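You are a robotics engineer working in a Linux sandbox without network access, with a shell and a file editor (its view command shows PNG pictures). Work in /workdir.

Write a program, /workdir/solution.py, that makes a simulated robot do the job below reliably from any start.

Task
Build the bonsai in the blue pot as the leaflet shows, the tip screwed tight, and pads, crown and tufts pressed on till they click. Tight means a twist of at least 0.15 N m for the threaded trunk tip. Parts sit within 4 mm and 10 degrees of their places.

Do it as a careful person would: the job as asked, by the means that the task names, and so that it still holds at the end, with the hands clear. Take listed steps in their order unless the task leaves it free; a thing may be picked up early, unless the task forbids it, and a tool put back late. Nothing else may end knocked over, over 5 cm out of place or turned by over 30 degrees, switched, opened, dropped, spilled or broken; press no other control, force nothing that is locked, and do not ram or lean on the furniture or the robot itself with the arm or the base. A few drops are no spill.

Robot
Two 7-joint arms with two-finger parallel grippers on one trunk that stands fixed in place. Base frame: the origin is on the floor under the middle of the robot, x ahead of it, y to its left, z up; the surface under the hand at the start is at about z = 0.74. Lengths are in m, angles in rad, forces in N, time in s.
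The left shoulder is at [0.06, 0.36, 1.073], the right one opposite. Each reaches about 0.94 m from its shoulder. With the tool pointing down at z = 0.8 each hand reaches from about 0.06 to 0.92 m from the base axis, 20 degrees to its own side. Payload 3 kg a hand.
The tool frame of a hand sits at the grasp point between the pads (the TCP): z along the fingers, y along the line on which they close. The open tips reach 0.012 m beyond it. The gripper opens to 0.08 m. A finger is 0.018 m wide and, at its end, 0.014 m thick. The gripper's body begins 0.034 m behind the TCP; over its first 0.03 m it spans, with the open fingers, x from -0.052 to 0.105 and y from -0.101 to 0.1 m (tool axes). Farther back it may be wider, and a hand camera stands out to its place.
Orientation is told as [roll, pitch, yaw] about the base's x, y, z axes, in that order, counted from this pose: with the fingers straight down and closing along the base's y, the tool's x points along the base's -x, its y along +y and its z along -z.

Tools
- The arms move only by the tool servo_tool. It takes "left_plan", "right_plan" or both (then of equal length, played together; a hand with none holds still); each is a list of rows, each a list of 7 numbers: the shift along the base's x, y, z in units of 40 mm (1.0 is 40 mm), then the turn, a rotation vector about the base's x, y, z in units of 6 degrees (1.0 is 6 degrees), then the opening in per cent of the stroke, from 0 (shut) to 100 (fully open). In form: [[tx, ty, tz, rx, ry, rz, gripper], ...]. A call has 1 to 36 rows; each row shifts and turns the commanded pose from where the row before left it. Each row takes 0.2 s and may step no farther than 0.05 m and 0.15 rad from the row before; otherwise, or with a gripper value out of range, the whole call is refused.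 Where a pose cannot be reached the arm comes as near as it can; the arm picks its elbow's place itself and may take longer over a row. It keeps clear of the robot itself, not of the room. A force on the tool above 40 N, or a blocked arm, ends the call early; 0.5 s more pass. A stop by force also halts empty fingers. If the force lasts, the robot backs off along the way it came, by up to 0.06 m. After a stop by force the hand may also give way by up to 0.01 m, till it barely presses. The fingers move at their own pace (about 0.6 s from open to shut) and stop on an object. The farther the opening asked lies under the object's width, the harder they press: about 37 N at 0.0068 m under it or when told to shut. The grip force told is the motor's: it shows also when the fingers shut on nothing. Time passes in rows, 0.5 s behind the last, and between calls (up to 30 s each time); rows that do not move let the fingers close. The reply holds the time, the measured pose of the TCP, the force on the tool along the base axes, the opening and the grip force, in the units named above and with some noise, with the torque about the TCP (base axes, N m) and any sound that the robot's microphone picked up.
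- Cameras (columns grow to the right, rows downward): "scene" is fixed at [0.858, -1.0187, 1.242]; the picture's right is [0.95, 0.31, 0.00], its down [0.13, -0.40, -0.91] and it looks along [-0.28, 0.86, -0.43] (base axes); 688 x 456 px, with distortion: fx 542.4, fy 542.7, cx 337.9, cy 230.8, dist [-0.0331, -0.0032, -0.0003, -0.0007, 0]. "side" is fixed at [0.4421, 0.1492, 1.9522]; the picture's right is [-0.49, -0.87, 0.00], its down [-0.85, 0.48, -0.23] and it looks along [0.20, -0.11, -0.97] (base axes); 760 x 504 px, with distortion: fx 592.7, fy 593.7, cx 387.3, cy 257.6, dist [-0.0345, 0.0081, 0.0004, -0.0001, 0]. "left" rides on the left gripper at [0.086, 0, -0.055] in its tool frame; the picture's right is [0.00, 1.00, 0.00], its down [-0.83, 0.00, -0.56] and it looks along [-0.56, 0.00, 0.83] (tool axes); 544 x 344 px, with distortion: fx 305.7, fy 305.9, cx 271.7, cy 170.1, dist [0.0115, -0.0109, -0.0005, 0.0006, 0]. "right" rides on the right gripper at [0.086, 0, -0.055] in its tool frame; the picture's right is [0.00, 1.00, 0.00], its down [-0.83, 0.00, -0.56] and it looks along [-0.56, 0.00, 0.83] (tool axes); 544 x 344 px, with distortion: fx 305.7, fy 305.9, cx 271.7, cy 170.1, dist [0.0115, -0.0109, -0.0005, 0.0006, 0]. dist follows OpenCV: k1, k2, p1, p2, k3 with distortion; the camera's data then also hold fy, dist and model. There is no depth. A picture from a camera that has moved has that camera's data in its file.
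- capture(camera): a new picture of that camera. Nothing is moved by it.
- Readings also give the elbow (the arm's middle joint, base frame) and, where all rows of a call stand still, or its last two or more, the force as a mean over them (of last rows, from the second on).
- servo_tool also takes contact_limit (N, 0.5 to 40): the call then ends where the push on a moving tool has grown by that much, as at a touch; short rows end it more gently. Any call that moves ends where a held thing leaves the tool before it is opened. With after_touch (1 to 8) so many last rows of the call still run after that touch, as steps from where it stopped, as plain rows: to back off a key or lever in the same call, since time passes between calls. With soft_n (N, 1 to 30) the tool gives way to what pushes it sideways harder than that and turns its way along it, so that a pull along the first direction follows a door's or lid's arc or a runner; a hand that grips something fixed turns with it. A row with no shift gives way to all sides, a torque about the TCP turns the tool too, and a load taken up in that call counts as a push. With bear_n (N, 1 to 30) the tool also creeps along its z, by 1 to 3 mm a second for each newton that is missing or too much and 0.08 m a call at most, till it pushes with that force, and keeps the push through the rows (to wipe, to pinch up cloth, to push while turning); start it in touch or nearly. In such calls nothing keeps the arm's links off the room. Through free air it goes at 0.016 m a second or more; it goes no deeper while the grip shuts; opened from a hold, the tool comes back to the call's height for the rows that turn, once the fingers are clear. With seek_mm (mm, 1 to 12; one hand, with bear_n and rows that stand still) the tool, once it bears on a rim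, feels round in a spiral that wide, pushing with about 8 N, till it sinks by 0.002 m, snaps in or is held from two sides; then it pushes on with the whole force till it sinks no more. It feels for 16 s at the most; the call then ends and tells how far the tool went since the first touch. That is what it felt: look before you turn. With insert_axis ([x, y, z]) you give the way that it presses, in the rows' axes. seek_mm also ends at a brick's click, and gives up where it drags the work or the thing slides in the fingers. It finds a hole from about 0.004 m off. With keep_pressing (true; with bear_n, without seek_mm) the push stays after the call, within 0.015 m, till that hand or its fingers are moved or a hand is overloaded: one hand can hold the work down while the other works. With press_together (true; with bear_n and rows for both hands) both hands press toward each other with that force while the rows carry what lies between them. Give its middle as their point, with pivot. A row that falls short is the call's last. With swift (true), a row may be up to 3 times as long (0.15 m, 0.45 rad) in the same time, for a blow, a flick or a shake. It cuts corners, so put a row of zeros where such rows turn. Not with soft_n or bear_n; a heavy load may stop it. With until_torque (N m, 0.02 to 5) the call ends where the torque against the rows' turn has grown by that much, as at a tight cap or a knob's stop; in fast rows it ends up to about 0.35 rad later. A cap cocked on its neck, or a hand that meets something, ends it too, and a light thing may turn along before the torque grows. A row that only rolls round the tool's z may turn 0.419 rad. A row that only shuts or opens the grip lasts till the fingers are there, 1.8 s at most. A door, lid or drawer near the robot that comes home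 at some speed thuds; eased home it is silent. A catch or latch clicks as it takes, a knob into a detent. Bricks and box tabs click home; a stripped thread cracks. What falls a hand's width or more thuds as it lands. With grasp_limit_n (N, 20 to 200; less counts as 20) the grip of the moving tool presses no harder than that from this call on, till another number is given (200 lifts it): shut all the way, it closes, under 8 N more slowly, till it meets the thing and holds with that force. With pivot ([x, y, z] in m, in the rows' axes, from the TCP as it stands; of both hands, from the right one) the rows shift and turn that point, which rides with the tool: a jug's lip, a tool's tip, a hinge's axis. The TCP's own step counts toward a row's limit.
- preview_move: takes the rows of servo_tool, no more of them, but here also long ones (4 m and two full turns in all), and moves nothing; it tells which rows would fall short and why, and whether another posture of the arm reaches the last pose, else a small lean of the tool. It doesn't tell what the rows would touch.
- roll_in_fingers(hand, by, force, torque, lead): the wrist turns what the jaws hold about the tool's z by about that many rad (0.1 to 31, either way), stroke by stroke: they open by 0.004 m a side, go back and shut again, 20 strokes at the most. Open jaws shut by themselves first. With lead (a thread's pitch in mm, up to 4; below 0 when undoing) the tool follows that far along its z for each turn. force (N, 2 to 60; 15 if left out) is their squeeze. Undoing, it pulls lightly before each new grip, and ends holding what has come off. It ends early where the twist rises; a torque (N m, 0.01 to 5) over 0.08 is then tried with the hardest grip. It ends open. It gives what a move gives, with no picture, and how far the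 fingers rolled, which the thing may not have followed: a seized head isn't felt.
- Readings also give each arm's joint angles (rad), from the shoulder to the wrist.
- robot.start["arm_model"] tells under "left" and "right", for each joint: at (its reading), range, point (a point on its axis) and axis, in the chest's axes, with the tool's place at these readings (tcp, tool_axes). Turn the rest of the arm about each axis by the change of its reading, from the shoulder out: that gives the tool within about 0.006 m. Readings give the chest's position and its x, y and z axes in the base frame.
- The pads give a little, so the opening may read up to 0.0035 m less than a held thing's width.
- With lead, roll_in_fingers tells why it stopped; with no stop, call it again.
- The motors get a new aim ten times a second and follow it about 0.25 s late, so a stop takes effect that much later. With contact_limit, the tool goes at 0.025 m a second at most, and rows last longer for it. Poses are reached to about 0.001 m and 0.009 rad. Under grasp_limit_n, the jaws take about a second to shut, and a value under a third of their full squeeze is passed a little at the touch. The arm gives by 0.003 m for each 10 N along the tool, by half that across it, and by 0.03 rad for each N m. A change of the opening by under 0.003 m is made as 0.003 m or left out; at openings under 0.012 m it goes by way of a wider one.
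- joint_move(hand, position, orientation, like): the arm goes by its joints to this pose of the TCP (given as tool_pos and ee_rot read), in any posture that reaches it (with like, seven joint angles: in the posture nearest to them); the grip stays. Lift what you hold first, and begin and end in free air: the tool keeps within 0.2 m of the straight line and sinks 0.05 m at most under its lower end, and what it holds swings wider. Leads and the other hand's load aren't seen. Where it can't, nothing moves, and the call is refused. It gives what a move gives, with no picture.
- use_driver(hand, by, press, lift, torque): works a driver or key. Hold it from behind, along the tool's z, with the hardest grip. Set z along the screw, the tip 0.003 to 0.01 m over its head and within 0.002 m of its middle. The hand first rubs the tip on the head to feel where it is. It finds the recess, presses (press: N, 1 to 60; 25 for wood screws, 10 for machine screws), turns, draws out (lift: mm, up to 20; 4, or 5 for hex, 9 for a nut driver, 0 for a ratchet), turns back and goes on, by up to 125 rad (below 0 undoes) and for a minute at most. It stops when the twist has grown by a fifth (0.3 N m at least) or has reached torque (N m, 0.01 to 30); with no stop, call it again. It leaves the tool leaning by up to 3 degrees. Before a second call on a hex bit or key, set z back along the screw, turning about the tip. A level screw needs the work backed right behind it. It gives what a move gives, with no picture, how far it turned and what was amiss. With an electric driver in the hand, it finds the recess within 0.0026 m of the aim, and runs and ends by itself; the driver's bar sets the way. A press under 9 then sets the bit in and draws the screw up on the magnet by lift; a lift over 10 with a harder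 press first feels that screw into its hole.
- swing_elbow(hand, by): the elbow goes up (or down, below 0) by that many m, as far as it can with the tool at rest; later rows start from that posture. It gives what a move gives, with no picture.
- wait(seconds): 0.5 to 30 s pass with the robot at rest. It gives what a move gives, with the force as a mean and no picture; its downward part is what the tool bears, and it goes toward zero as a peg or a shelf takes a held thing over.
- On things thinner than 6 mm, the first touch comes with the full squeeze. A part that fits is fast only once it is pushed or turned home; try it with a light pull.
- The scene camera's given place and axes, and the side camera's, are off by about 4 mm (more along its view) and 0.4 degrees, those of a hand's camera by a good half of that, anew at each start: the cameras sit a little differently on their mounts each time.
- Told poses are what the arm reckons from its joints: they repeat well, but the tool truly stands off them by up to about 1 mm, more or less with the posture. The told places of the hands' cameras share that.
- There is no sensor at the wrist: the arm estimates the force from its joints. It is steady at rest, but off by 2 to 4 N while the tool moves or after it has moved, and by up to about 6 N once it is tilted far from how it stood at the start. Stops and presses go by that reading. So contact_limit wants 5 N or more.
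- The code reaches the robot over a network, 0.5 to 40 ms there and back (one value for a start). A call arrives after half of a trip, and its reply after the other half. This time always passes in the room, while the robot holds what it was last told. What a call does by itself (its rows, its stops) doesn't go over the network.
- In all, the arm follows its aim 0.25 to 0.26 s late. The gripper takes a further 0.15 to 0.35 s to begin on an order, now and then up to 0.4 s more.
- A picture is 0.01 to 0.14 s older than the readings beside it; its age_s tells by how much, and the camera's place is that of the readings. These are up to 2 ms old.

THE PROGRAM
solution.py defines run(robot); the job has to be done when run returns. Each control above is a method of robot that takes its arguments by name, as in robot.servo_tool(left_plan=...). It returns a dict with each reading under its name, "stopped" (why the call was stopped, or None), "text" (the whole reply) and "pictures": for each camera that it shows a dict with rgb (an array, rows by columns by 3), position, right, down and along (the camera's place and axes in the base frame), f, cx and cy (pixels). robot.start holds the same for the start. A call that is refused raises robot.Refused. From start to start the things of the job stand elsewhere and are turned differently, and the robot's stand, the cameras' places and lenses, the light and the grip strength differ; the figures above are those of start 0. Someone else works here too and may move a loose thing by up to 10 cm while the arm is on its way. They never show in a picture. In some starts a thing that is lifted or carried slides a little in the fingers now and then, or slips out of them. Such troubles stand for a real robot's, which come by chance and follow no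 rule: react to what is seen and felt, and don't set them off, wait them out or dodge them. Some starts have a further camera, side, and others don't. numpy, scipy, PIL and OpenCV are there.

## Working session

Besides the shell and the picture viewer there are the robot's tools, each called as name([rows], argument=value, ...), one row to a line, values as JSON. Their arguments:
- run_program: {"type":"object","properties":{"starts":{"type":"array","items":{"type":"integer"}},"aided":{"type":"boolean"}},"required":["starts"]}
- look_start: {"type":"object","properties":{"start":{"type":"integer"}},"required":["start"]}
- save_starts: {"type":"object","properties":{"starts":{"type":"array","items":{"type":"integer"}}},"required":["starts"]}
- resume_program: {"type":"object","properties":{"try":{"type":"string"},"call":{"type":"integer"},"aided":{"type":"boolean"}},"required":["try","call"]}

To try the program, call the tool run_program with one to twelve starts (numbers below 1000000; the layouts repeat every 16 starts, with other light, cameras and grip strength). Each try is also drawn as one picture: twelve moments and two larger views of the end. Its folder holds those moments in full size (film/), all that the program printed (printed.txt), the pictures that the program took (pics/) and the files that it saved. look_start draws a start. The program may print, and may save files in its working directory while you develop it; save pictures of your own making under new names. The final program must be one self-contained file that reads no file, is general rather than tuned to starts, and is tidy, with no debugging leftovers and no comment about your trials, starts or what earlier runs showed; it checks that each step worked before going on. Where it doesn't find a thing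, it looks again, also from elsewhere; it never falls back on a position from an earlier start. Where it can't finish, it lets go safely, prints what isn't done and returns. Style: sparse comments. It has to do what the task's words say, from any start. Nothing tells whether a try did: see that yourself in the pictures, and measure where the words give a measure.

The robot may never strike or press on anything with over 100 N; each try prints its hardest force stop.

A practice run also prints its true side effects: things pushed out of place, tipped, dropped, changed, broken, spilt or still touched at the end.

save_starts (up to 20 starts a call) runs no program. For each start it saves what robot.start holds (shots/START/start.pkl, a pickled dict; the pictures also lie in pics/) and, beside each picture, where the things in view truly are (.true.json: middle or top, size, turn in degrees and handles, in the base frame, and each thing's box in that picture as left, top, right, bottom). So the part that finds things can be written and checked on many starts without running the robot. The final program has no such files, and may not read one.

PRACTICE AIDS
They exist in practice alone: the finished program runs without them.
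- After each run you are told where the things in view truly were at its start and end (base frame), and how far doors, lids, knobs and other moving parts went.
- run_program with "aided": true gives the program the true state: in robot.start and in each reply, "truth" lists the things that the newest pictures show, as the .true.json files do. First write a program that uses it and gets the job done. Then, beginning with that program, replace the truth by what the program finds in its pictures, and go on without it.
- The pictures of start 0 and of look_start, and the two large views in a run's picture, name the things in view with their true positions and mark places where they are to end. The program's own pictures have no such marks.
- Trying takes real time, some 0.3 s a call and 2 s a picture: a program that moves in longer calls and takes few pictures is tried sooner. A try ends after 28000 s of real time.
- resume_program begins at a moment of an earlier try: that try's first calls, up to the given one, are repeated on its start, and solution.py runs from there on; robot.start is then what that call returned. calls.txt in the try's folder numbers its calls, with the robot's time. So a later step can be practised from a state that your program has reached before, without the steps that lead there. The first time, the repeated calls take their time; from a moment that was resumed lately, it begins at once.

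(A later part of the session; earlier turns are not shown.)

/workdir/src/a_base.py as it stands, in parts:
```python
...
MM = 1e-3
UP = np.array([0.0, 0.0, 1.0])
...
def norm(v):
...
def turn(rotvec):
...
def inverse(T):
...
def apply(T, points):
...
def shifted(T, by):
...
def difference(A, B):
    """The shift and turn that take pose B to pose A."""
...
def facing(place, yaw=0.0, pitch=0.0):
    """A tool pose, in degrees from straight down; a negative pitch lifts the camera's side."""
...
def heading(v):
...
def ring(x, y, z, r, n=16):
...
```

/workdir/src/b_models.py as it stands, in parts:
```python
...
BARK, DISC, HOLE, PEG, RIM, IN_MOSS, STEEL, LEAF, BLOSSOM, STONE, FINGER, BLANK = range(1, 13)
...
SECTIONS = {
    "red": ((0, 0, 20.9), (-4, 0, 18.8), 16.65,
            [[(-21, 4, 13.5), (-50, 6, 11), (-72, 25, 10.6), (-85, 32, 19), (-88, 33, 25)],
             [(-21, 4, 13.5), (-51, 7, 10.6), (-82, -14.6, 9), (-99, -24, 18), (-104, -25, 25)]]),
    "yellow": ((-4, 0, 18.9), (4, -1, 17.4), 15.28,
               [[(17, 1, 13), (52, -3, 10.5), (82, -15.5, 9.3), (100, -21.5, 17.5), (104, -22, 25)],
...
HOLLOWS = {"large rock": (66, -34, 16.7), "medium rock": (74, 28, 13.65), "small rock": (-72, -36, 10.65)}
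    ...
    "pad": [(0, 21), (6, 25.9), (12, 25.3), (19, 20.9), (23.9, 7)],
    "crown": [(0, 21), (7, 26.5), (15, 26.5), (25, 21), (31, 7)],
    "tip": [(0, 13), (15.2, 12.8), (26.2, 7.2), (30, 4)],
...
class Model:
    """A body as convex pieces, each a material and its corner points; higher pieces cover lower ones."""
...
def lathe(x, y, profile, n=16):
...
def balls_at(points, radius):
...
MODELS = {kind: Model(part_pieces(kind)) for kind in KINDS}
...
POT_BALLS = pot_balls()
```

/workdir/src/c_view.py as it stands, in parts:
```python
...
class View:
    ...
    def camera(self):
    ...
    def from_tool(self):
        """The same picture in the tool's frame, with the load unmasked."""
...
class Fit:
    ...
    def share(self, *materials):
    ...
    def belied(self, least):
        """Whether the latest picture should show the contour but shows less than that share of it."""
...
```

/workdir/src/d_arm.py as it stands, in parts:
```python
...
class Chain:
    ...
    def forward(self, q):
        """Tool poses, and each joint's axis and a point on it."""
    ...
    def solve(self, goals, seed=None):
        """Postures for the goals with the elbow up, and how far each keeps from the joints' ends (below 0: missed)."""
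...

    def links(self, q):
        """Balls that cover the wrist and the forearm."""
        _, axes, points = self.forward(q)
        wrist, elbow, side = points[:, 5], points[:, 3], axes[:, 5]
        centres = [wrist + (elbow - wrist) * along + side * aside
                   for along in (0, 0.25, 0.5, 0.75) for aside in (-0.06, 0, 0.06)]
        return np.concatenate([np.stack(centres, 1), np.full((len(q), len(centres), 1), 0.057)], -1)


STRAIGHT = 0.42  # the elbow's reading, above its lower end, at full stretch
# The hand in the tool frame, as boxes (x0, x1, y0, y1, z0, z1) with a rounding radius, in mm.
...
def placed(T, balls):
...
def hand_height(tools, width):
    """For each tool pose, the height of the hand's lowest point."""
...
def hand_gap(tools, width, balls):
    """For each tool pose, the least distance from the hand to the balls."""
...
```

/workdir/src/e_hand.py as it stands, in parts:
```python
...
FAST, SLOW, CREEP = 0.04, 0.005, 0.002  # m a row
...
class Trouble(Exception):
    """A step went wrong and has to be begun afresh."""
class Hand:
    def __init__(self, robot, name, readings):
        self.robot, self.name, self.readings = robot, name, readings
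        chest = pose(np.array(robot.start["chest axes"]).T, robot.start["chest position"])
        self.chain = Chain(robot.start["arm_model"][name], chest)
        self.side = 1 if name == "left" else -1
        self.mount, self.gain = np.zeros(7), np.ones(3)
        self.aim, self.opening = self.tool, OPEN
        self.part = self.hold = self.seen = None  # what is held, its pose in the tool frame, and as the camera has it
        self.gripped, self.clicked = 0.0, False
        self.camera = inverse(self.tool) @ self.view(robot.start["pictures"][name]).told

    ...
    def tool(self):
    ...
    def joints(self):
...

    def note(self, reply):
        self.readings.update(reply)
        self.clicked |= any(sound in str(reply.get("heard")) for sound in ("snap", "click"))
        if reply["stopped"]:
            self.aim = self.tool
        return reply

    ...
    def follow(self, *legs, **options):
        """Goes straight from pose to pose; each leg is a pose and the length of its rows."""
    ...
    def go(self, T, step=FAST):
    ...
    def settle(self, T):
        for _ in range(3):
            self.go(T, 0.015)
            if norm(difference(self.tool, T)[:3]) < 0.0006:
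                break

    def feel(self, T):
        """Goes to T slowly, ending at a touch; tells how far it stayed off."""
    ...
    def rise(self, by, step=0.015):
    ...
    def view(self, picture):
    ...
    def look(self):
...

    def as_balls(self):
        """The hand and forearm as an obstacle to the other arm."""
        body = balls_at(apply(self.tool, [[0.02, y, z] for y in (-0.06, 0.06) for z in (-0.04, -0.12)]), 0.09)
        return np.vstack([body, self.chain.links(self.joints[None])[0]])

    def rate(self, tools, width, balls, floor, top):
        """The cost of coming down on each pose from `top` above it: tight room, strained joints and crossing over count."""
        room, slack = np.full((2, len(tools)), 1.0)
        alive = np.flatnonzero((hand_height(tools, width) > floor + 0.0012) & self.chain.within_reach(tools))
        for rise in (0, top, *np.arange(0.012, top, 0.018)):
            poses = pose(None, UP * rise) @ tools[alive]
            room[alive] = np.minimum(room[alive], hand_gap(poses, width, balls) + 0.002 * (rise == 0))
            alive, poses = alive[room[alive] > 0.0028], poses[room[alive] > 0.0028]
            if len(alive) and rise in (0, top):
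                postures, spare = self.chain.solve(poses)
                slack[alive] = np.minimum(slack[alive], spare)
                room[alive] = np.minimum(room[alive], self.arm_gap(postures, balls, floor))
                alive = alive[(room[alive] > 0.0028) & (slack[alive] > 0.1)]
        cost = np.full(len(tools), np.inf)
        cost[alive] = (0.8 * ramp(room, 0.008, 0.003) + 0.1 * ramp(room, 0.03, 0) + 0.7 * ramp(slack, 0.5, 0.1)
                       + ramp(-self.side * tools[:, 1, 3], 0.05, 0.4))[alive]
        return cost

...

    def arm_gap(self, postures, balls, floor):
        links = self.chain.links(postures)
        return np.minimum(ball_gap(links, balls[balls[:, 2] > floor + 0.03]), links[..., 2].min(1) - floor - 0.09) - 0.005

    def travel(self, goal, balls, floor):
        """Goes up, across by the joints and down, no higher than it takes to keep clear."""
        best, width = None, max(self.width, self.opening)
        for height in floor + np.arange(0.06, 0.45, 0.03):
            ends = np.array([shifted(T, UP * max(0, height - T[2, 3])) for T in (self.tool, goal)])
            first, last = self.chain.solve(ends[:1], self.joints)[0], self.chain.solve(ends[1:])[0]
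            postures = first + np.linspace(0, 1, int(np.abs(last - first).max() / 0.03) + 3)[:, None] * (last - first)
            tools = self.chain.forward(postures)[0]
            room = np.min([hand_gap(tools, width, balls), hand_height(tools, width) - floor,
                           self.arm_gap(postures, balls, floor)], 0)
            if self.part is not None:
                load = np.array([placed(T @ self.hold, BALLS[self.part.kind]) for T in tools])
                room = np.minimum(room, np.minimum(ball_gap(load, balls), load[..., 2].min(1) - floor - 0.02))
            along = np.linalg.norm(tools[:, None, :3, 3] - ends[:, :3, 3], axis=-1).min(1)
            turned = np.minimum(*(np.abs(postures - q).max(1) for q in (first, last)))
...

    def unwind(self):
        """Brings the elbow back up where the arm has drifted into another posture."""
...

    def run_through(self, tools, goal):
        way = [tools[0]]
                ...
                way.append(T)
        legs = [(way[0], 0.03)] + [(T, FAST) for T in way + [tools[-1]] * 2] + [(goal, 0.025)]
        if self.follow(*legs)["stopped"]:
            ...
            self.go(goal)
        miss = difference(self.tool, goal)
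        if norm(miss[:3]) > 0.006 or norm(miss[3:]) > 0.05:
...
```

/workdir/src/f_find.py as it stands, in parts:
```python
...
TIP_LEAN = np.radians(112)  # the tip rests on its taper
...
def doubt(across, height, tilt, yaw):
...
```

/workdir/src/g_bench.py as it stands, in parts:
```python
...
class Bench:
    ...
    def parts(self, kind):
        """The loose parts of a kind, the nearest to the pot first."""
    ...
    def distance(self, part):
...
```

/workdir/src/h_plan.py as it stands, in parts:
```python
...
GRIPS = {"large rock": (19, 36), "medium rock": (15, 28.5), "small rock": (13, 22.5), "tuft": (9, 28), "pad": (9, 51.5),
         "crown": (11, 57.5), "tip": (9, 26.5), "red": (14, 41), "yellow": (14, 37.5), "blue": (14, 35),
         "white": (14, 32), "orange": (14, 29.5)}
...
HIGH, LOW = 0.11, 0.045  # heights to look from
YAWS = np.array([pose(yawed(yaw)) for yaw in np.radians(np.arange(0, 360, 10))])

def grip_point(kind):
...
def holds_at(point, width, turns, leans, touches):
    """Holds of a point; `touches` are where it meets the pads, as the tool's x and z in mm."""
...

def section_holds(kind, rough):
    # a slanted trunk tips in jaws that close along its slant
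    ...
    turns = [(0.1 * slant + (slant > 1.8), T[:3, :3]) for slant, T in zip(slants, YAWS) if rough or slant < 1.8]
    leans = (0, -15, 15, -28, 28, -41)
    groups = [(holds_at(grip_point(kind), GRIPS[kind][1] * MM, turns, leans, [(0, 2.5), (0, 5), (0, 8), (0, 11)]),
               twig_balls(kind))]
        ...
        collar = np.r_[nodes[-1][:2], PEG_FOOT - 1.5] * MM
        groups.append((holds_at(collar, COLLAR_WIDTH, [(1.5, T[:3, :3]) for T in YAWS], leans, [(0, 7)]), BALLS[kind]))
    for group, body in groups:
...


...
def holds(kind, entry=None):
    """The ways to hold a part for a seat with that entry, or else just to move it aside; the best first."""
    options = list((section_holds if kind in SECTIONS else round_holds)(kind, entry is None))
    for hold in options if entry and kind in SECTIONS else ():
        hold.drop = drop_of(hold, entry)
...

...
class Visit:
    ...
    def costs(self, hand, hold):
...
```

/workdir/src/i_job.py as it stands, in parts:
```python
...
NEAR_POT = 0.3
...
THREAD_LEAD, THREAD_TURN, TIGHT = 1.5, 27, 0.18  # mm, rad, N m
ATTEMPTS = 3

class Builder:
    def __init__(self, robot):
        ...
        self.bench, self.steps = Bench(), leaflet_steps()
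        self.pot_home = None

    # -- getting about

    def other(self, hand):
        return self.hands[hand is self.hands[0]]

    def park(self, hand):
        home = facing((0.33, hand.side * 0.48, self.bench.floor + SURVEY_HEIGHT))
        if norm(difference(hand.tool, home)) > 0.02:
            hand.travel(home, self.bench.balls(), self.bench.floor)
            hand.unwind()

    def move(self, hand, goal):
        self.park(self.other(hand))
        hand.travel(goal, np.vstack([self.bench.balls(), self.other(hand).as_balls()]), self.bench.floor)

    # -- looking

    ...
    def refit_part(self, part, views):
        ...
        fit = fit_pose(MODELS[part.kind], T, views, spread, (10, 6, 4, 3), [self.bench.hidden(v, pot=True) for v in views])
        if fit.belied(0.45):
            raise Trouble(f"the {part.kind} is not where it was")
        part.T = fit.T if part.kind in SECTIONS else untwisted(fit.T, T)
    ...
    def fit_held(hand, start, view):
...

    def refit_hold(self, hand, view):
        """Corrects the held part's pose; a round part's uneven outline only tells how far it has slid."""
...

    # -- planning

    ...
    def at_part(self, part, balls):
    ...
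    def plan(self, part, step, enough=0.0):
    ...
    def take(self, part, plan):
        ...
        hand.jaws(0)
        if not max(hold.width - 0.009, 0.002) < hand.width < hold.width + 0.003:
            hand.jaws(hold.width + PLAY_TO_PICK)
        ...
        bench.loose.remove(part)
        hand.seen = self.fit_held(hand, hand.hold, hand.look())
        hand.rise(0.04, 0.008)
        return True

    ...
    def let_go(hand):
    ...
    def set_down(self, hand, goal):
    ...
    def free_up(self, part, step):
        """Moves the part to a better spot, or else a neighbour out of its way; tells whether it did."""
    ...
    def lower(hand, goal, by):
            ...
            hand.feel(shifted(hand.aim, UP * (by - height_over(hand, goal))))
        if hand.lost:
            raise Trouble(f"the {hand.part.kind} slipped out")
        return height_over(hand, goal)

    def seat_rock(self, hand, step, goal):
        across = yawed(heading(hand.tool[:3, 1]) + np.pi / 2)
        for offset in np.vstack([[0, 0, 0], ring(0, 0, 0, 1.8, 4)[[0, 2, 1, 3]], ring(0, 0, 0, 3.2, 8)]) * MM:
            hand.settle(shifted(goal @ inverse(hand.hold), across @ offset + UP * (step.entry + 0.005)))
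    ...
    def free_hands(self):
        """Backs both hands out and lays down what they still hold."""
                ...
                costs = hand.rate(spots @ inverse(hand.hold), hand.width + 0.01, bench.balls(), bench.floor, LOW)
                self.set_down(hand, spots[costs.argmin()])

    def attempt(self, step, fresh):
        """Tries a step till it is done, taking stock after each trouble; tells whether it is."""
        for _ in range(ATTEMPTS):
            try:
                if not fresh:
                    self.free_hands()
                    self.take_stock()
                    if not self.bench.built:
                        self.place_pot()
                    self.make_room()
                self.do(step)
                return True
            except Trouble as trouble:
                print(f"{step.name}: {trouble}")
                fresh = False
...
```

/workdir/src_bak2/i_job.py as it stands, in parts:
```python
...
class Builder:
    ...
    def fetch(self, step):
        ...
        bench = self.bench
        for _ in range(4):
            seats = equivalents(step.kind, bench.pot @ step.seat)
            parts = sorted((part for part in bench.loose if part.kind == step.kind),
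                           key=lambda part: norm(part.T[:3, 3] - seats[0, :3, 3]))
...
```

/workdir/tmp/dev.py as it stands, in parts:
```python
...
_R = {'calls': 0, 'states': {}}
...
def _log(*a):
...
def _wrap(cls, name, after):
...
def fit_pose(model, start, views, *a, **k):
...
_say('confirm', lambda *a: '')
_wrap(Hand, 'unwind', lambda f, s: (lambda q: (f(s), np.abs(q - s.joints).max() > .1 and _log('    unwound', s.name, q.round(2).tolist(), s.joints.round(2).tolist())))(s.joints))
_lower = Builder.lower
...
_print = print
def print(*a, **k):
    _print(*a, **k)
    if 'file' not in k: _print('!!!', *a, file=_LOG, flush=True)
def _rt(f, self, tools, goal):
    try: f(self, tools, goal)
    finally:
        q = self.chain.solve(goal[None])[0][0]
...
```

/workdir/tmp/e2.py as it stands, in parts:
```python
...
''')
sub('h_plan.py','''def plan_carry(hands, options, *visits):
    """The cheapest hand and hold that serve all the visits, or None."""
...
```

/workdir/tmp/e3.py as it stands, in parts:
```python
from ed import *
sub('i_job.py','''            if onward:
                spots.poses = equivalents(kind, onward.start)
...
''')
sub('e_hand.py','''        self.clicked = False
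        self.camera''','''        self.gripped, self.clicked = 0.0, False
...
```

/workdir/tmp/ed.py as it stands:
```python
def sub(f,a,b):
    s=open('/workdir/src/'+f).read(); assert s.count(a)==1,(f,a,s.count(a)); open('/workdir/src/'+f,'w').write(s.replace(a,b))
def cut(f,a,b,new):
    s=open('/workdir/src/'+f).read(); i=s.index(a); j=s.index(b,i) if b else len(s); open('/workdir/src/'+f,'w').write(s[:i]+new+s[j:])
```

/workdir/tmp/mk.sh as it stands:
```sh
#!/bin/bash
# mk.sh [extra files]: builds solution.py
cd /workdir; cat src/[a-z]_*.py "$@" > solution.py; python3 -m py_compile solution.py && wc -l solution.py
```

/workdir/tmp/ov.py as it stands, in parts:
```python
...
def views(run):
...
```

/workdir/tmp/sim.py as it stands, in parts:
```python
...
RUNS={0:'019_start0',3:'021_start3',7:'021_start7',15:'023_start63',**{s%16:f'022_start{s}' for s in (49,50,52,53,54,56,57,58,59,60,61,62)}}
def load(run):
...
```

View /workdir/tmp/a.png

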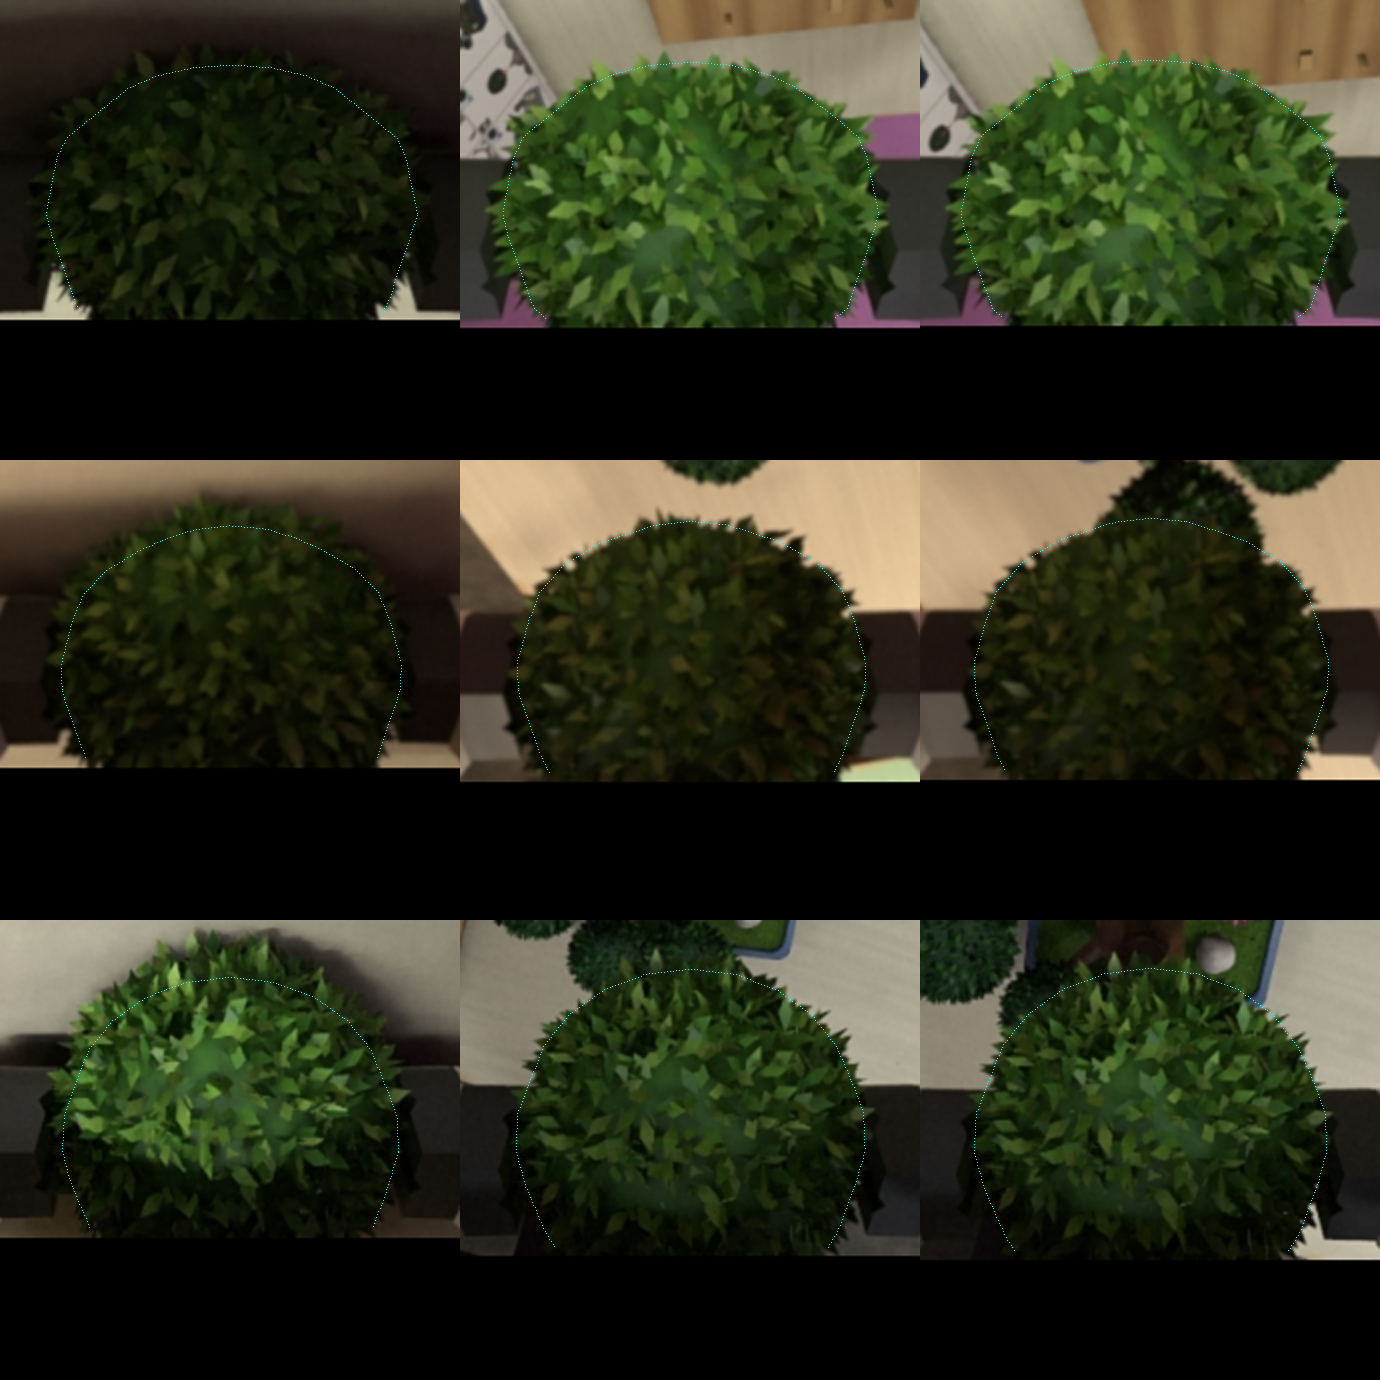

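```bash
cd /workdir/tmp; cat > q5.py <<'E'
from ov import *
import re
res={}
for run in sys.argv[1:]:
    get,fits=views(run); D=pickle.load(open(f'/workdir/runs/{run}/dev.pkl','rb'))['views']
    H=[f for f in fits if f[0]=='held']; prev=None
    for f in H:
        n=f[1][-1]; kind=D[n][6][0]
        first=prev is None or n!=prev+1 or cnt==3
        if first: base=f[4]; cnt=0
        cnt+=1; prev=n
        if kind in SECTIONS or cnt==1: continue
        lean=np.degrees(np.arctan2(-base[0,2],-base[2,2]))
        res.setdefault(kind,[]).append((run,n,base,lean))
pickle.dump(res,open('held.pkl','wb'))
for kind,L in res.items():
    out=[]
    for run,n,base,lean in L:
        get,_=views(run)
        fit=fit_pose(MODELS[kind],base,[get(n).from_tool()],np.array([0.003, 0.001, 0.003, 0.01, 0.05, 0.01]),(14,10,6,4,3))
        out.append([*(difference(fit.T,base)[[0,2]]*1e3),np.degrees(difference(fit.T,base)[4]),fit.share()])
    out=np.array(out); print(kind,len(out),'mean',out.mean(0),'sd',out.std(0),'min',out.min(0),'max',out.max(0))
E
python3 q5.py 030_start64 030_start67 030_start75 030_start71 030_start79
```

```text
large rock 10 mean [ 1.57 -0.97  0.35  0.94] sd [0.58 0.71 0.3  0.06] min [ 0.33 -1.88 -0.41  0.82] max [2.28 0.24 0.71 0.99]
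medium rock 10 mean [ 1.19 -0.85  0.64  0.98] sd [1.62 0.67 0.42 0.04] min [-1.13 -1.96  0.16  0.88] max [3.93 0.1  1.46 1.  ]
small rock 10 mean [ 0.44 -0.82  0.3   0.99] sd [0.41 0.4  0.11 0.02] min [-0.36 -1.61  0.17  0.95] max [ 0.9  -0.15  0.48  1.  ]
tuft 20 mean [ 0.93 -0.46 -0.24  0.97] sd [0.4  0.57 0.22 0.05] min [-0.04 -1.33 -0.63  0.79] max [1.53 0.78 0.07 1.  ]
tip 6 mean [ 0.2  -0.89  1.31  0.9 ] sd [0.41 0.58 1.67 0.06] min [-0.28 -1.75 -0.57  0.82] max [ 0.77 -0.15  3.6   0.97]
pad 48 mean [0.07 0.41 0.18 0.98] sd [0.55 0.6  0.5  0.02] min [-1.12 -0.74 -1.45  0.9 ] max [2.07 1.92 1.33 1.  ]
crown 6 mean [ 4.04 -0.64 -0.88  0.92] sd [0.33 0.45 0.3  0.06] min [ 3.65 -1.29 -1.17  0.79] max [ 4.52 -0.23 -0.29  0.97]
```

```bash
cd /workdir/tmp; cat > q6.py <<'E'
from ov import *
res=pickle.load(open('held.pkl','rb'))
for prof in ([(0, 21), (7, 26.5), (15, 26.5), (25, 21), (31, 7)],[(0,23),(7,29),(15,29),(25,23),(32,8)],[(0,24),(7,29.5),(15,29.5),(25,24),(33,9)],[(0,24),(7,30),(16,30),(26,23.5),(32,8)]):
    M=Model([(LEAF,lathe(0,0,prof,24))]); out=[]; tb=[]
    for run,n,base,lean in res['crown']:
        get,fits=views(run)
        ps=[f for f in fits if f[0]=='part' and f[1][-1]<n][-1]
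        f2=fit_pose(M,ps[4],[get(k) for k in ps[1]],doubt(0.004, 0.0005, 0.005, 0.001),(10,6,4,3))
        v=get(ps[1][-1]+1); d=inverse(v.tool)[:3,:3]@(f2.T[:3,3]-ps[5][:3,3]); b2=shifted(base,d*[1,0,1])
        fit=fit_pose(M,b2,[get(n).from_tool()],np.array([0.003, 0.001, 0.003, 0.01, 0.05, 0.01]),(14,10,6,4,3))
        out.append([*(difference(fit.T,b2)[[0,2]]*1e3),fit.share(),d[0]*1e3,f2.share()])
    out=np.array(out); print(prof,'mean',out.mean(0),'sd',out.std(0))
E
python3 q6.py
```

```text
[(0, 21), (7, 26.5), (15, 26.5), (25, 21), (31, 7)] mean [ 4.04 -0.64  0.92  0.    0.85] sd [0.33 0.45 0.06 0.   0.02]
[(0, 23), (7, 29), (15, 29), (25, 23), (32, 8)] mean [-0.16  0.39  0.93  0.97  0.98] sd [0.68 0.5  0.06 0.31 0.01]
[(0, 24), (7, 29.5), (15, 29.5), (25, 24), (33, 9)] mean [-1.05  0.42  0.93  1.12  0.97] sd [0.78 0.71 0.06 0.53 0.01]
[(0, 24), (7, 30), (16, 30), (26, 23.5), (32, 8)] mean [-1.2  -0.35  0.93  1.05  0.91] sd [1.14 0.63 0.09 0.73 0.02]
```

```bash
cd /workdir/tmp; cp -r ../src ../src_bak3; cat > e1.py <<'E'
from ed import *
sub('b_models.py','"crown": [(0, 21), (7, 26.5), (15, 26.5), (25, 21), (31, 7)]','"crown": [(0, 23), (7, 29), (15, 29), (25, 23), (32, 8)]')
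cut('d_arm.py','    def links(self, q):','STRAIGHT =','''    def links(self, q, swivel):
        """Balls that cover the wrist and the forearm, which may stand that far turned about the tool."""
        _, axes, points = self.forward(q)
        wrist, elbow, inward = points[:, 5], points[:, 3], -np.sign(self.point[1, 1]) * axes[:, 5]
        centres = np.stack([wrist + (elbow - wrist) * along + inward * aside for along, aside in FOREARM], 1)
        swing = np.cross(axes[:, 6, None], centres - points[:, 6, None]) * swivel
        centres = np.hstack([centres - swing, centres, centres + swing])
        return np.dstack([centres, np.full(centres.shape[:2], 0.057)])


FOREARM = [(0, 0), (0.25, 0), (0.5, 0), (0.75, 0), (0, 0.07), (0.17, 0.07), (0.35, 0.05)]  # share of its length, m inward
''')
sub('e_hand.py','''        self.side = 1 if name == "left" else -1
''','''        self.side = 1 if name == "left" else -1
        self.home, self.off_limits = facing((0.33, self.side * 0.48, 1.08)), np.zeros((0, 4))
''')
cut('e_hand.py','    def as_balls(self):','    def rate(','''    def parked_balls(self):
        """The parked hand and forearm as an obstacle to the other arm."""
        body = balls_at(apply(self.home, [[0.02, y, z] for y in (-0.06, 0.06) for z in (-0.04, -0.12)]), 0.09)
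        return np.vstack([body, self.chain.links(self.chain.solve(self.home[None])[0], 0.1)[0]])

''')
sub('e_hand.py','''        room, slack = np.full((2, len(tools)), 1.0)
''','''        room, slack = np.full((2, len(tools)), 1.0)
        balls = np.vstack([balls, self.off_limits + [0, 0, 0, 0.03]])
''')
sub('e_hand.py','self.arm_gap(postures, balls, floor))\n                alive','self.arm_gap(postures, balls, floor, 0.15))\n                alive')
sub('e_hand.py','''    def arm_gap(self, postures, balls, floor):
        links = self.chain.links(postures)''','''    def arm_gap(self, postures, balls, floor, swivel):
        links = self.chain.links(postures, swivel)''')
sub('e_hand.py','''        best, width = None, max(self.width, self.opening)
''','''        best, width, balls = None, max(self.width, self.opening), np.vstack([balls, self.off_limits])
''')
sub('e_hand.py','''            room = np.min([hand_gap(tools, width, balls), hand_height(tools, width) - floor,
                           self.arm_gap(postures, balls, floor)], 0)''','''            room = np.min([hand_gap(tools, width, balls), hand_height(tools, width) - floor,
                           self.arm_gap(postures, balls, floor, 0.3)], 0)''')
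cut('e_hand.py','    def unwind(self):','    def run_through','''    def raise_elbow(self):
        """Brings the elbow back up where the arm has drifted from the posture that its plans assume."""
        planned = self.chain.forward(self.chain.solve(self.tool[None])[0])[2][0, 3]
        for _ in range(3):
            if norm(planned - self.readings[self.name + "_elbow"]) > 0.035:
                self.note(self.robot.swing_elbow(hand=self.name, by=0.15))

''')
cut('e_hand.py','        legs = [(way[0], 0.03)]','        miss = difference(self.tool, goal)','''        if self.follow((way[0], 0.03), *((T, FAST) for T in way + [tools[-1]]))["stopped"]:
            raise Trouble(f"the {self.name} arm met something")
        self.raise_elbow()
        if norm(difference(self.tool, goal)[:3]) > 0.002:
            self.go(goal, 0.025)
''')
sub('h_plan.py','def section_holds(','''def askew_holds():
    """Holds of the lying tip at any turn of the hand, even end to end."""
    for T in YAWS:
        R = T[:3, :3] @ turn([0, TIP_LEAN, 0])
        middle, span = UP * 0.013, MODELS["tip"].points @ R[1]
        middle = middle + R[1] * ((span.min() + span.max()) / 2 - middle @ R[1])
        yield from holds_at(middle, np.ptp(span), [(0.6 + 2 * abs(R[1, 2]), R)], LEANS, [(0, 2.5), (0, 5)])


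def section_holds(''')
sub('h_plan.py','''    leans = (0, -15, 15, -28, 28, -41)
    groups = [(holds_at(grip_point(kind), GRIPS[kind][1] * MM, turns, leans,''','''    groups = [(holds_at(grip_point(kind), GRIPS[kind][1] * MM, turns, LEANS,''')
sub('h_plan.py','for T in YAWS], leans, [(0, 7)])','for T in YAWS], LEANS, [(0, 7)])')
sub('h_plan.py','YAWS = np.array','LEANS = (0, -15, 15, -28, 28, -41)\nYAWS = np.array')
sub('h_plan.py','''    for hold in options if entry and''','''    options += askew_holds() if kind == "tip" and entry is None else []
    for hold in options if entry and''')
sub('i_job.py','''        self.pot_home = None

''','''        self.pot_home = None
        for hand in self.hands:
            hand.off_limits = self.other(hand).parked_balls()

''')
cut('i_job.py','    def park(self, hand):','    # -- looking','''    def park(self, hand):
        if norm(difference(hand.tool, hand.home)) > 0.02:
            hand.travel(hand.home, self.bench.balls(), self.bench.floor)

    def move(self, hand, goal):
        self.park(self.other(hand))
        hand.travel(goal, self.bench.balls(), self.bench.floor)
        hand.check_load()

''')
sub('e_hand.py','''    def note(self, reply):''','''    def check_load(self):
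        if self.lost:
            raise Trouble(f"the {self.part.kind} slipped out")

    def note(self, reply):''')
sub('i_job.py','''        if hand.lost:
            raise Trouble(f"the {hand.part.kind} slipped out")
''','''        hand.check_load()
''')
sub('i_job.py','if fit.belied(0.45):\n            raise Trouble(f"the {part.kind} is not','if fit.belied(0.25 if part.kind in HOLLOWS else 0.45):\n            raise Trouble(f"the {part.kind} is not')
cut('i_job.py','    def refit_hold(self','    # -- planning','''    def gauge_rock(self, hand):
        """A rock shows best between the fingers; the table that it still stands on tells its distance."""
        hand.seen = self.fit_held(hand, hand.hold, hand.look())
        at, up = hand.seen[:3, 3], hand.tool[2, :3]
        sight = at - hand.camera[:3, 3]
        hand.hold[:3, 3] = at + sight * (up @ (hand.hold[:3, 3] - at)) / (up @ sight)

    def refit_hold(self, hand, view):
        """Corrects the held part's pose; a round part's uneven outline only tells how far it has slid."""
        seen = self.fit_held(hand, hand.seen, view)
        if hand.part.kind in SECTIONS:
            hand.hold = hand.seen = seen
        elif norm(difference(seen, hand.seen)[:3]) > 0.0023:
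            hand.hold, hand.seen = seen @ inverse(hand.seen) @ hand.hold, seen
        view.load = hand.part.kind, hand.hold

''')
sub('i_job.py','if not max(hold.width - 0.009, 0.002) < hand.width < hold.width + 0.003:','if not min(hold.width, GRIPS[part.kind][1] * MM) - 0.009 < hand.width < hold.width + 0.003:')
sub('i_job.py','''        hand.seen = self.fit_held(hand, hand.hold, hand.look())
        hand.rise(0.04, 0.008)
''','''        hand.seen = hand.hold
        if part.kind in HOLLOWS:
            self.gauge_rock(hand)
        hand.rise(0.04, 0.008)
        hand.check_load()
''')
sub('i_job.py','''                for _ in range(3):
                    if bench.distance(part) > NEAR_POT or self.plan(part, step, enough=9) or not self.free_up(part, step):
''','''                for _ in range(4):
                    if part not in bench.loose or self.plan(part, step, enough=9) or not self.free_up(part, step):
''')
sub('i_job.py','ring(0, 0, 0, 3.2, 8)]) * MM:','ring(0, 0, 0, 3.2, 8),\n                                 ring(0, 0, 0, 5, 12)]) * MM:')
sub('i_job.py','ATTEMPTS = 3','ATTEMPTS = 4')
sub('i_job.py','''                self.set_down(hand, spots[costs.argmin()])
''','''                try:
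                    self.set_down(hand, spots[costs.argmin()])
                except Trouble:
                    hand.feel(shifted(hand.tool, UP * (bench.floor + 0.012 - hand.tool[2, 3])))
                    self.let_go(hand)
                    hand.rise(0.25)
''')
sub('i_job.py','''            except Trouble as trouble:
                print(f"{step.name}: {trouble}")''','''            except Exception as trouble:
                print(f"{step.name}: {trouble}")''')
sub('i_job.py','''        self.free_hands()
        for hand in self.hands:
            self.park(hand)
        missing''','''        try:
            self.free_hands()
            for hand in self.hands:
                self.park(hand)
        except Exception as trouble:
            print(f"While withdrawing: {trouble}")
        missing''')
s=open('dev.py').read()
i=s.index("_wrap(Hand, 'unwind'"); j=s.index('\n',i)
s=s[:i]+"_wrap(Hand, 'raise_elbow', lambda f, s: (lambda q, c: (f(s), _R['calls'] > c + 1 and _log('    elbow', _R['calls'] - c, s.name, q.round(2).tolist(), s.joints.round(2).tolist())))(s.joints, _R['calls']))"+s[j:]
s=s.replace("    if 'file' not in k: _print('!!!', *a, file=_LOG, flush=True)","""    if 'file' not in k:
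        _print('!!!', *a, file=_LOG, flush=True)
        import sys, traceback
        if sys.exc_info()[0] not in (None, Trouble): _print(traceback.format_exc(), file=_LOG, flush=True)""")
open('dev.py','w').write(s)
E
python3 e1.py; ./mk.sh tmp/dev.py; sed -i "s/^RUNS={0:'019_start0'.*/RUNS={0:'019_start0',3:'021_start3',7:'021_start7',15:'023_start63',**{s%16:f'022_start{s}' for s in (49,50,52,53,54,56,57,58,59,60,61,62)},69:'030_start69',71:'030_start71',79:'030_start79'}/" sim.py; (timeout 550 python3 sim.py 4 69 > s1.txt 2>&1 & timeout 550 python3 sim.py 71 79 0 > s2.txt 2>&1; wait); cat s1.txt s2.txt
```

```text
2051 solution.py
4 181s (47s) [white [847. 427.]->[520.  45.] 2.1] (63s) larL0.6 medL1.1 smaL1.3 tufL0.9 tufL0.9 redL2.0 yelL1.5 bluL1.3 whiL0.6 oraL0.2 FAIL no grasp takes the tip to its place padL1.2 padR2.1 padR0.3 padR1.6 [pad [ 910. -230.]->[535.  -0.] 1.3] padL1.1 padL2.7 [pad [ 665. -338.]->[535.  -0.] 0.2] padL0.2 padR0.6 croR0.8
69 87s (5s) (15s) larR0.6 medR0.9 smaR1.8 tufR0.9 tufR0.9 redL3.0 yelL2.4 bluR1.8 whiL1.0 oraL0.9 tipL2.2 padR0.6 padR0.3 padR0.3 padL0.5 padR0.6 padR0.3 padR0.8 padR0.6 croR0.0
71 86s (7s) [tip [716. 111.]->[ 505. -243.] 2.8] (28s) larL0.6 medR0.8 smaL1.3 tufL1.2 tufL0.9 redL2.0 yelL1.4 bluL1.7 whiL1.0 oraL0.3 tipR1.4 padL0.6 padR0.5 padR0.5 padR0.3 padR0.3 padR0.4 padR1.0 padR0.2 croL0.6
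79 80s (6s) [white [897.  89.]->[423.  10.] 2.6] [pad [775.  72.]->[ 468. -200.] 1.6] (24s) larL0.6 medR0.8 smaL1.4 tufL0.9 tufR0.9 redL2.0 yelL1.4 bluL1.5 whiL0.5 oraL0.3 tipL1.4 padL0.8 padR0.5 padR0.4 padR0.3 padR0.3 padR0.8 padR0.3 padR0.5 croR0.9
0 84s [pad [583. -93.]->[ 700. -298.] 0.2] [POT [-35. -20.] -20] [tuft [853. -23.]->[ 520. -208.] 3.0] (12s) [red [876. 217.]->[550. 527.] 1.2] (22s) larR0.6 medR0.9 smaL1.4 tufR0.9 tufR0.9 redL1.6 yelL1.9 bluL1.3 whiR1.3 oraL0.6 tipR2.4 padL2.3 padR0.6 padR0.6 padR0.3 padR0.3 padR0.7 padR0.2 padR0.2 croR0.7
```

```bash
cd /workdir/tmp; cat > q7.py <<'E'
from sim import *
B=load(RUNS[4]); B.out=[]; b=B.bench
print('pot',b.pot[:2,3],np.degrees(heading(b.pot[:3,0])),'leaflet',b.leaflet,'table',b.table,'board',b.board)
print([(p.kind,*(p.T[:2,3]*1e3).round()) for p in b.loose])
tip=b.parts('tip')[0]; print(tip.T)
H=holds('tip'); print(len(H))
for name,balls in (('none',np.zeros((0,4))),('fixtures',b.fixtures),('pot only',placed(b.pot,POT_BALLS)),('pot+fix',b.balls(b.loose))):
    t=time.time(); v=B.at_part(tip,balls); ok=[]
    for h in H:
        for hand in B.hands:
            c=v.costs(hand,h)
            if np.isfinite(c.min()):
                T=v.poses[c.argmin()]@inverse(h.T); ok.append((round(h.cost+c.min(),2),hand.name,round(h.width*1e3),T[:3,2].round(2).tolist(),round(np.degrees(heading(T[:3,0])))))
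    print(name,len(ok),sorted(ok)[:5],time.time()-t)
E
python3 q7.py; ls ../runs | grep start52
```

```text
pot [0.75 0.07] -89.98029445816557 leaflet [[0.88 0.53 0.74]
 [1.04 0.54 1.02]
 [0.9  0.1  0.74]
 [1.06 0.11 1.02]] table (array([ 0.48, -0.57]), array([1.05, 0.71])) board [[0.54 0.49]
 [0.54 0.22]
 [0.79 0.22]
 [0.79 0.49]]
[('crown', np.float64(630.0), np.float64(-220.0)), ('pad', np.float64(665.0), np.float64(-338.0)), ('pad', np.float64(790.0), np.float64(-423.0)), ('pad', np.float64(540.0), np.float64(-358.0)), ('pad', np.float64(910.0), np.float64(-230.0)), ('pad', np.float64(553.0), np.float64(-53.0)), ('pad', np.float64(833.0), np.float64(-110.0)), ('pad', np.float64(538.0), np.float64(-140.0)), ('pad', np.float64(725.0), np.float64(-133.0)), ('tuft', np.float64(600.0), np.float64(30.0)), ('tuft', np.float64(523.0), np.float64(165.0)), ('red', np.float64(570.0), np.float64(350.0)), ('yellow', np.float64(532.0), np.float64(536.0)), ('blue', np.float64(648.0), np.float64(267.0)), ('white', np.float64(847.0), np.float64(427.0)), ('orange', np.float64(753.0), np.float64(544.0)), ('tip', np.float64(861.0), np.float64(-0.0)), ('medium rock', np.float64(550.0), np.float64(87.0)), ('small rock', np.float64(639.0), np.float64(-30.0)), ('large rock', np.float64(600.0), np.float64(146.0))]
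[[ 0.02 -1.   -0.07  0.86]
 [-0.36 -0.07  0.93 -0.  ]
 [-0.93  0.   -0.36  0.76]
 [ 0.    0.    0.    1.  ]]
837
none 4 [(np.float64(3.06), 'left', 26, [0.36, -0.67, -0.65], -80), (np.float64(3.28), 'left', 26, [0.34, -0.55, -0.77], -77), (np.float64(3.45), 'left', 41, [0.59, -0.08, -0.81], -8), (np.float64(3.79), 'left', 41, [0.53, 0.01, -0.85], 0)] 0.7373542785644531
fixtures 3 [(np.float64(3.35), 'left', 26, [0.34, -0.55, -0.77], -77), (np.float64(3.45), 'left', 41, [0.59, -0.08, -0.81], -8), (np.float64(3.79), 'left', 41, [0.53, 0.01, -0.85], 0)] 0.7474923133850098
pot only 0 [] 0.5926179885864258
pot+fix 0 [] 0.6254777908325195
022_start52
```

View /workdir/runs/022_start52/pics/000_scene.png

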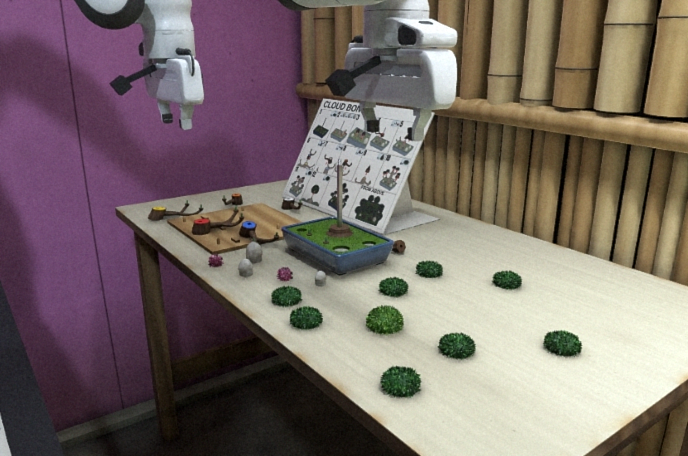

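```bash
cd /workdir/tmp; python3 - <<'E'
from ed import *
sub('h_plan.py',"[(0.6 + 2 * abs(R[1, 2]), R)], LEANS, [(0, 2.5), (0, 5)])","[(0.6 + 2 * abs(R[1, 2]), R)], (*LEANS, -35, -47),\n                            [(0, 2.5), (0, 5), (0, 8)])")
E
python3 q7.py | tail -5; timeout 500 python3 sim.py 4
```

```text
1269
none 60 [(np.float64(2.89), 'left', 29, [0.3, -0.66, -0.69], -66), (np.float64(2.91), 'left', 31, [0.41, -0.6, -0.69], -56), (np.float64(2.96), 'left', 31, [0.35, -0.36, -0.87], 124), (np.float64(3.05), 'left', 35, [0.41, -0.31, -0.86], 134), (np.float64(3.06), 'left', 26, [0.36, -0.67, -0.65], -80)] 2.426816463470459
fixtures 57 [(np.float64(3.02), 'left', 31, [0.35, -0.36, -0.87], 124), (np.float64(3.09), 'left', 35, [0.41, -0.31, -0.86], 134), (np.float64(3.22), 'left', 38, [0.46, -0.25, -0.85], 144), (np.float64(3.3), 'left', 38, [0.46, -0.25, -0.85], -36), (np.float64(3.33), 'left', 39, [0.59, -0.22, -0.78], -26)] 2.646139621734619
pot only 0 [] 0.9747123718261719
pot+fix 0 [] 1.043323278427124
4 118s [tuft [600.  30.]->[520.  15.] 0.2] [blue [648. 267.]->[ 595. -105.] 0.6] [POT [-35.  20.] -20] [tip [861.  -0.]->[ 775. -210.] 4.4] (27s) [white [847. 427.]->[ 565. -210.] 2.5] (49s) larL0.6 medL0.8 smaL1.4 tufL0.9 tufL0.9 redL2.0 yelL1.4 bluL1.3 whiL1.0 oraL0.1 tipR1.8 padL0.6 padL1.0 padR0.6 padR0.3 padR1.8 padL3.1 [pad [ 665. -338.]->[550. -75.] 0.2] padL0.3 padR0.4 croR0.6
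```

```bash
cd /workdir; tmp/mk.sh tmp/dev.py
```

```text
2052 solution.py
```

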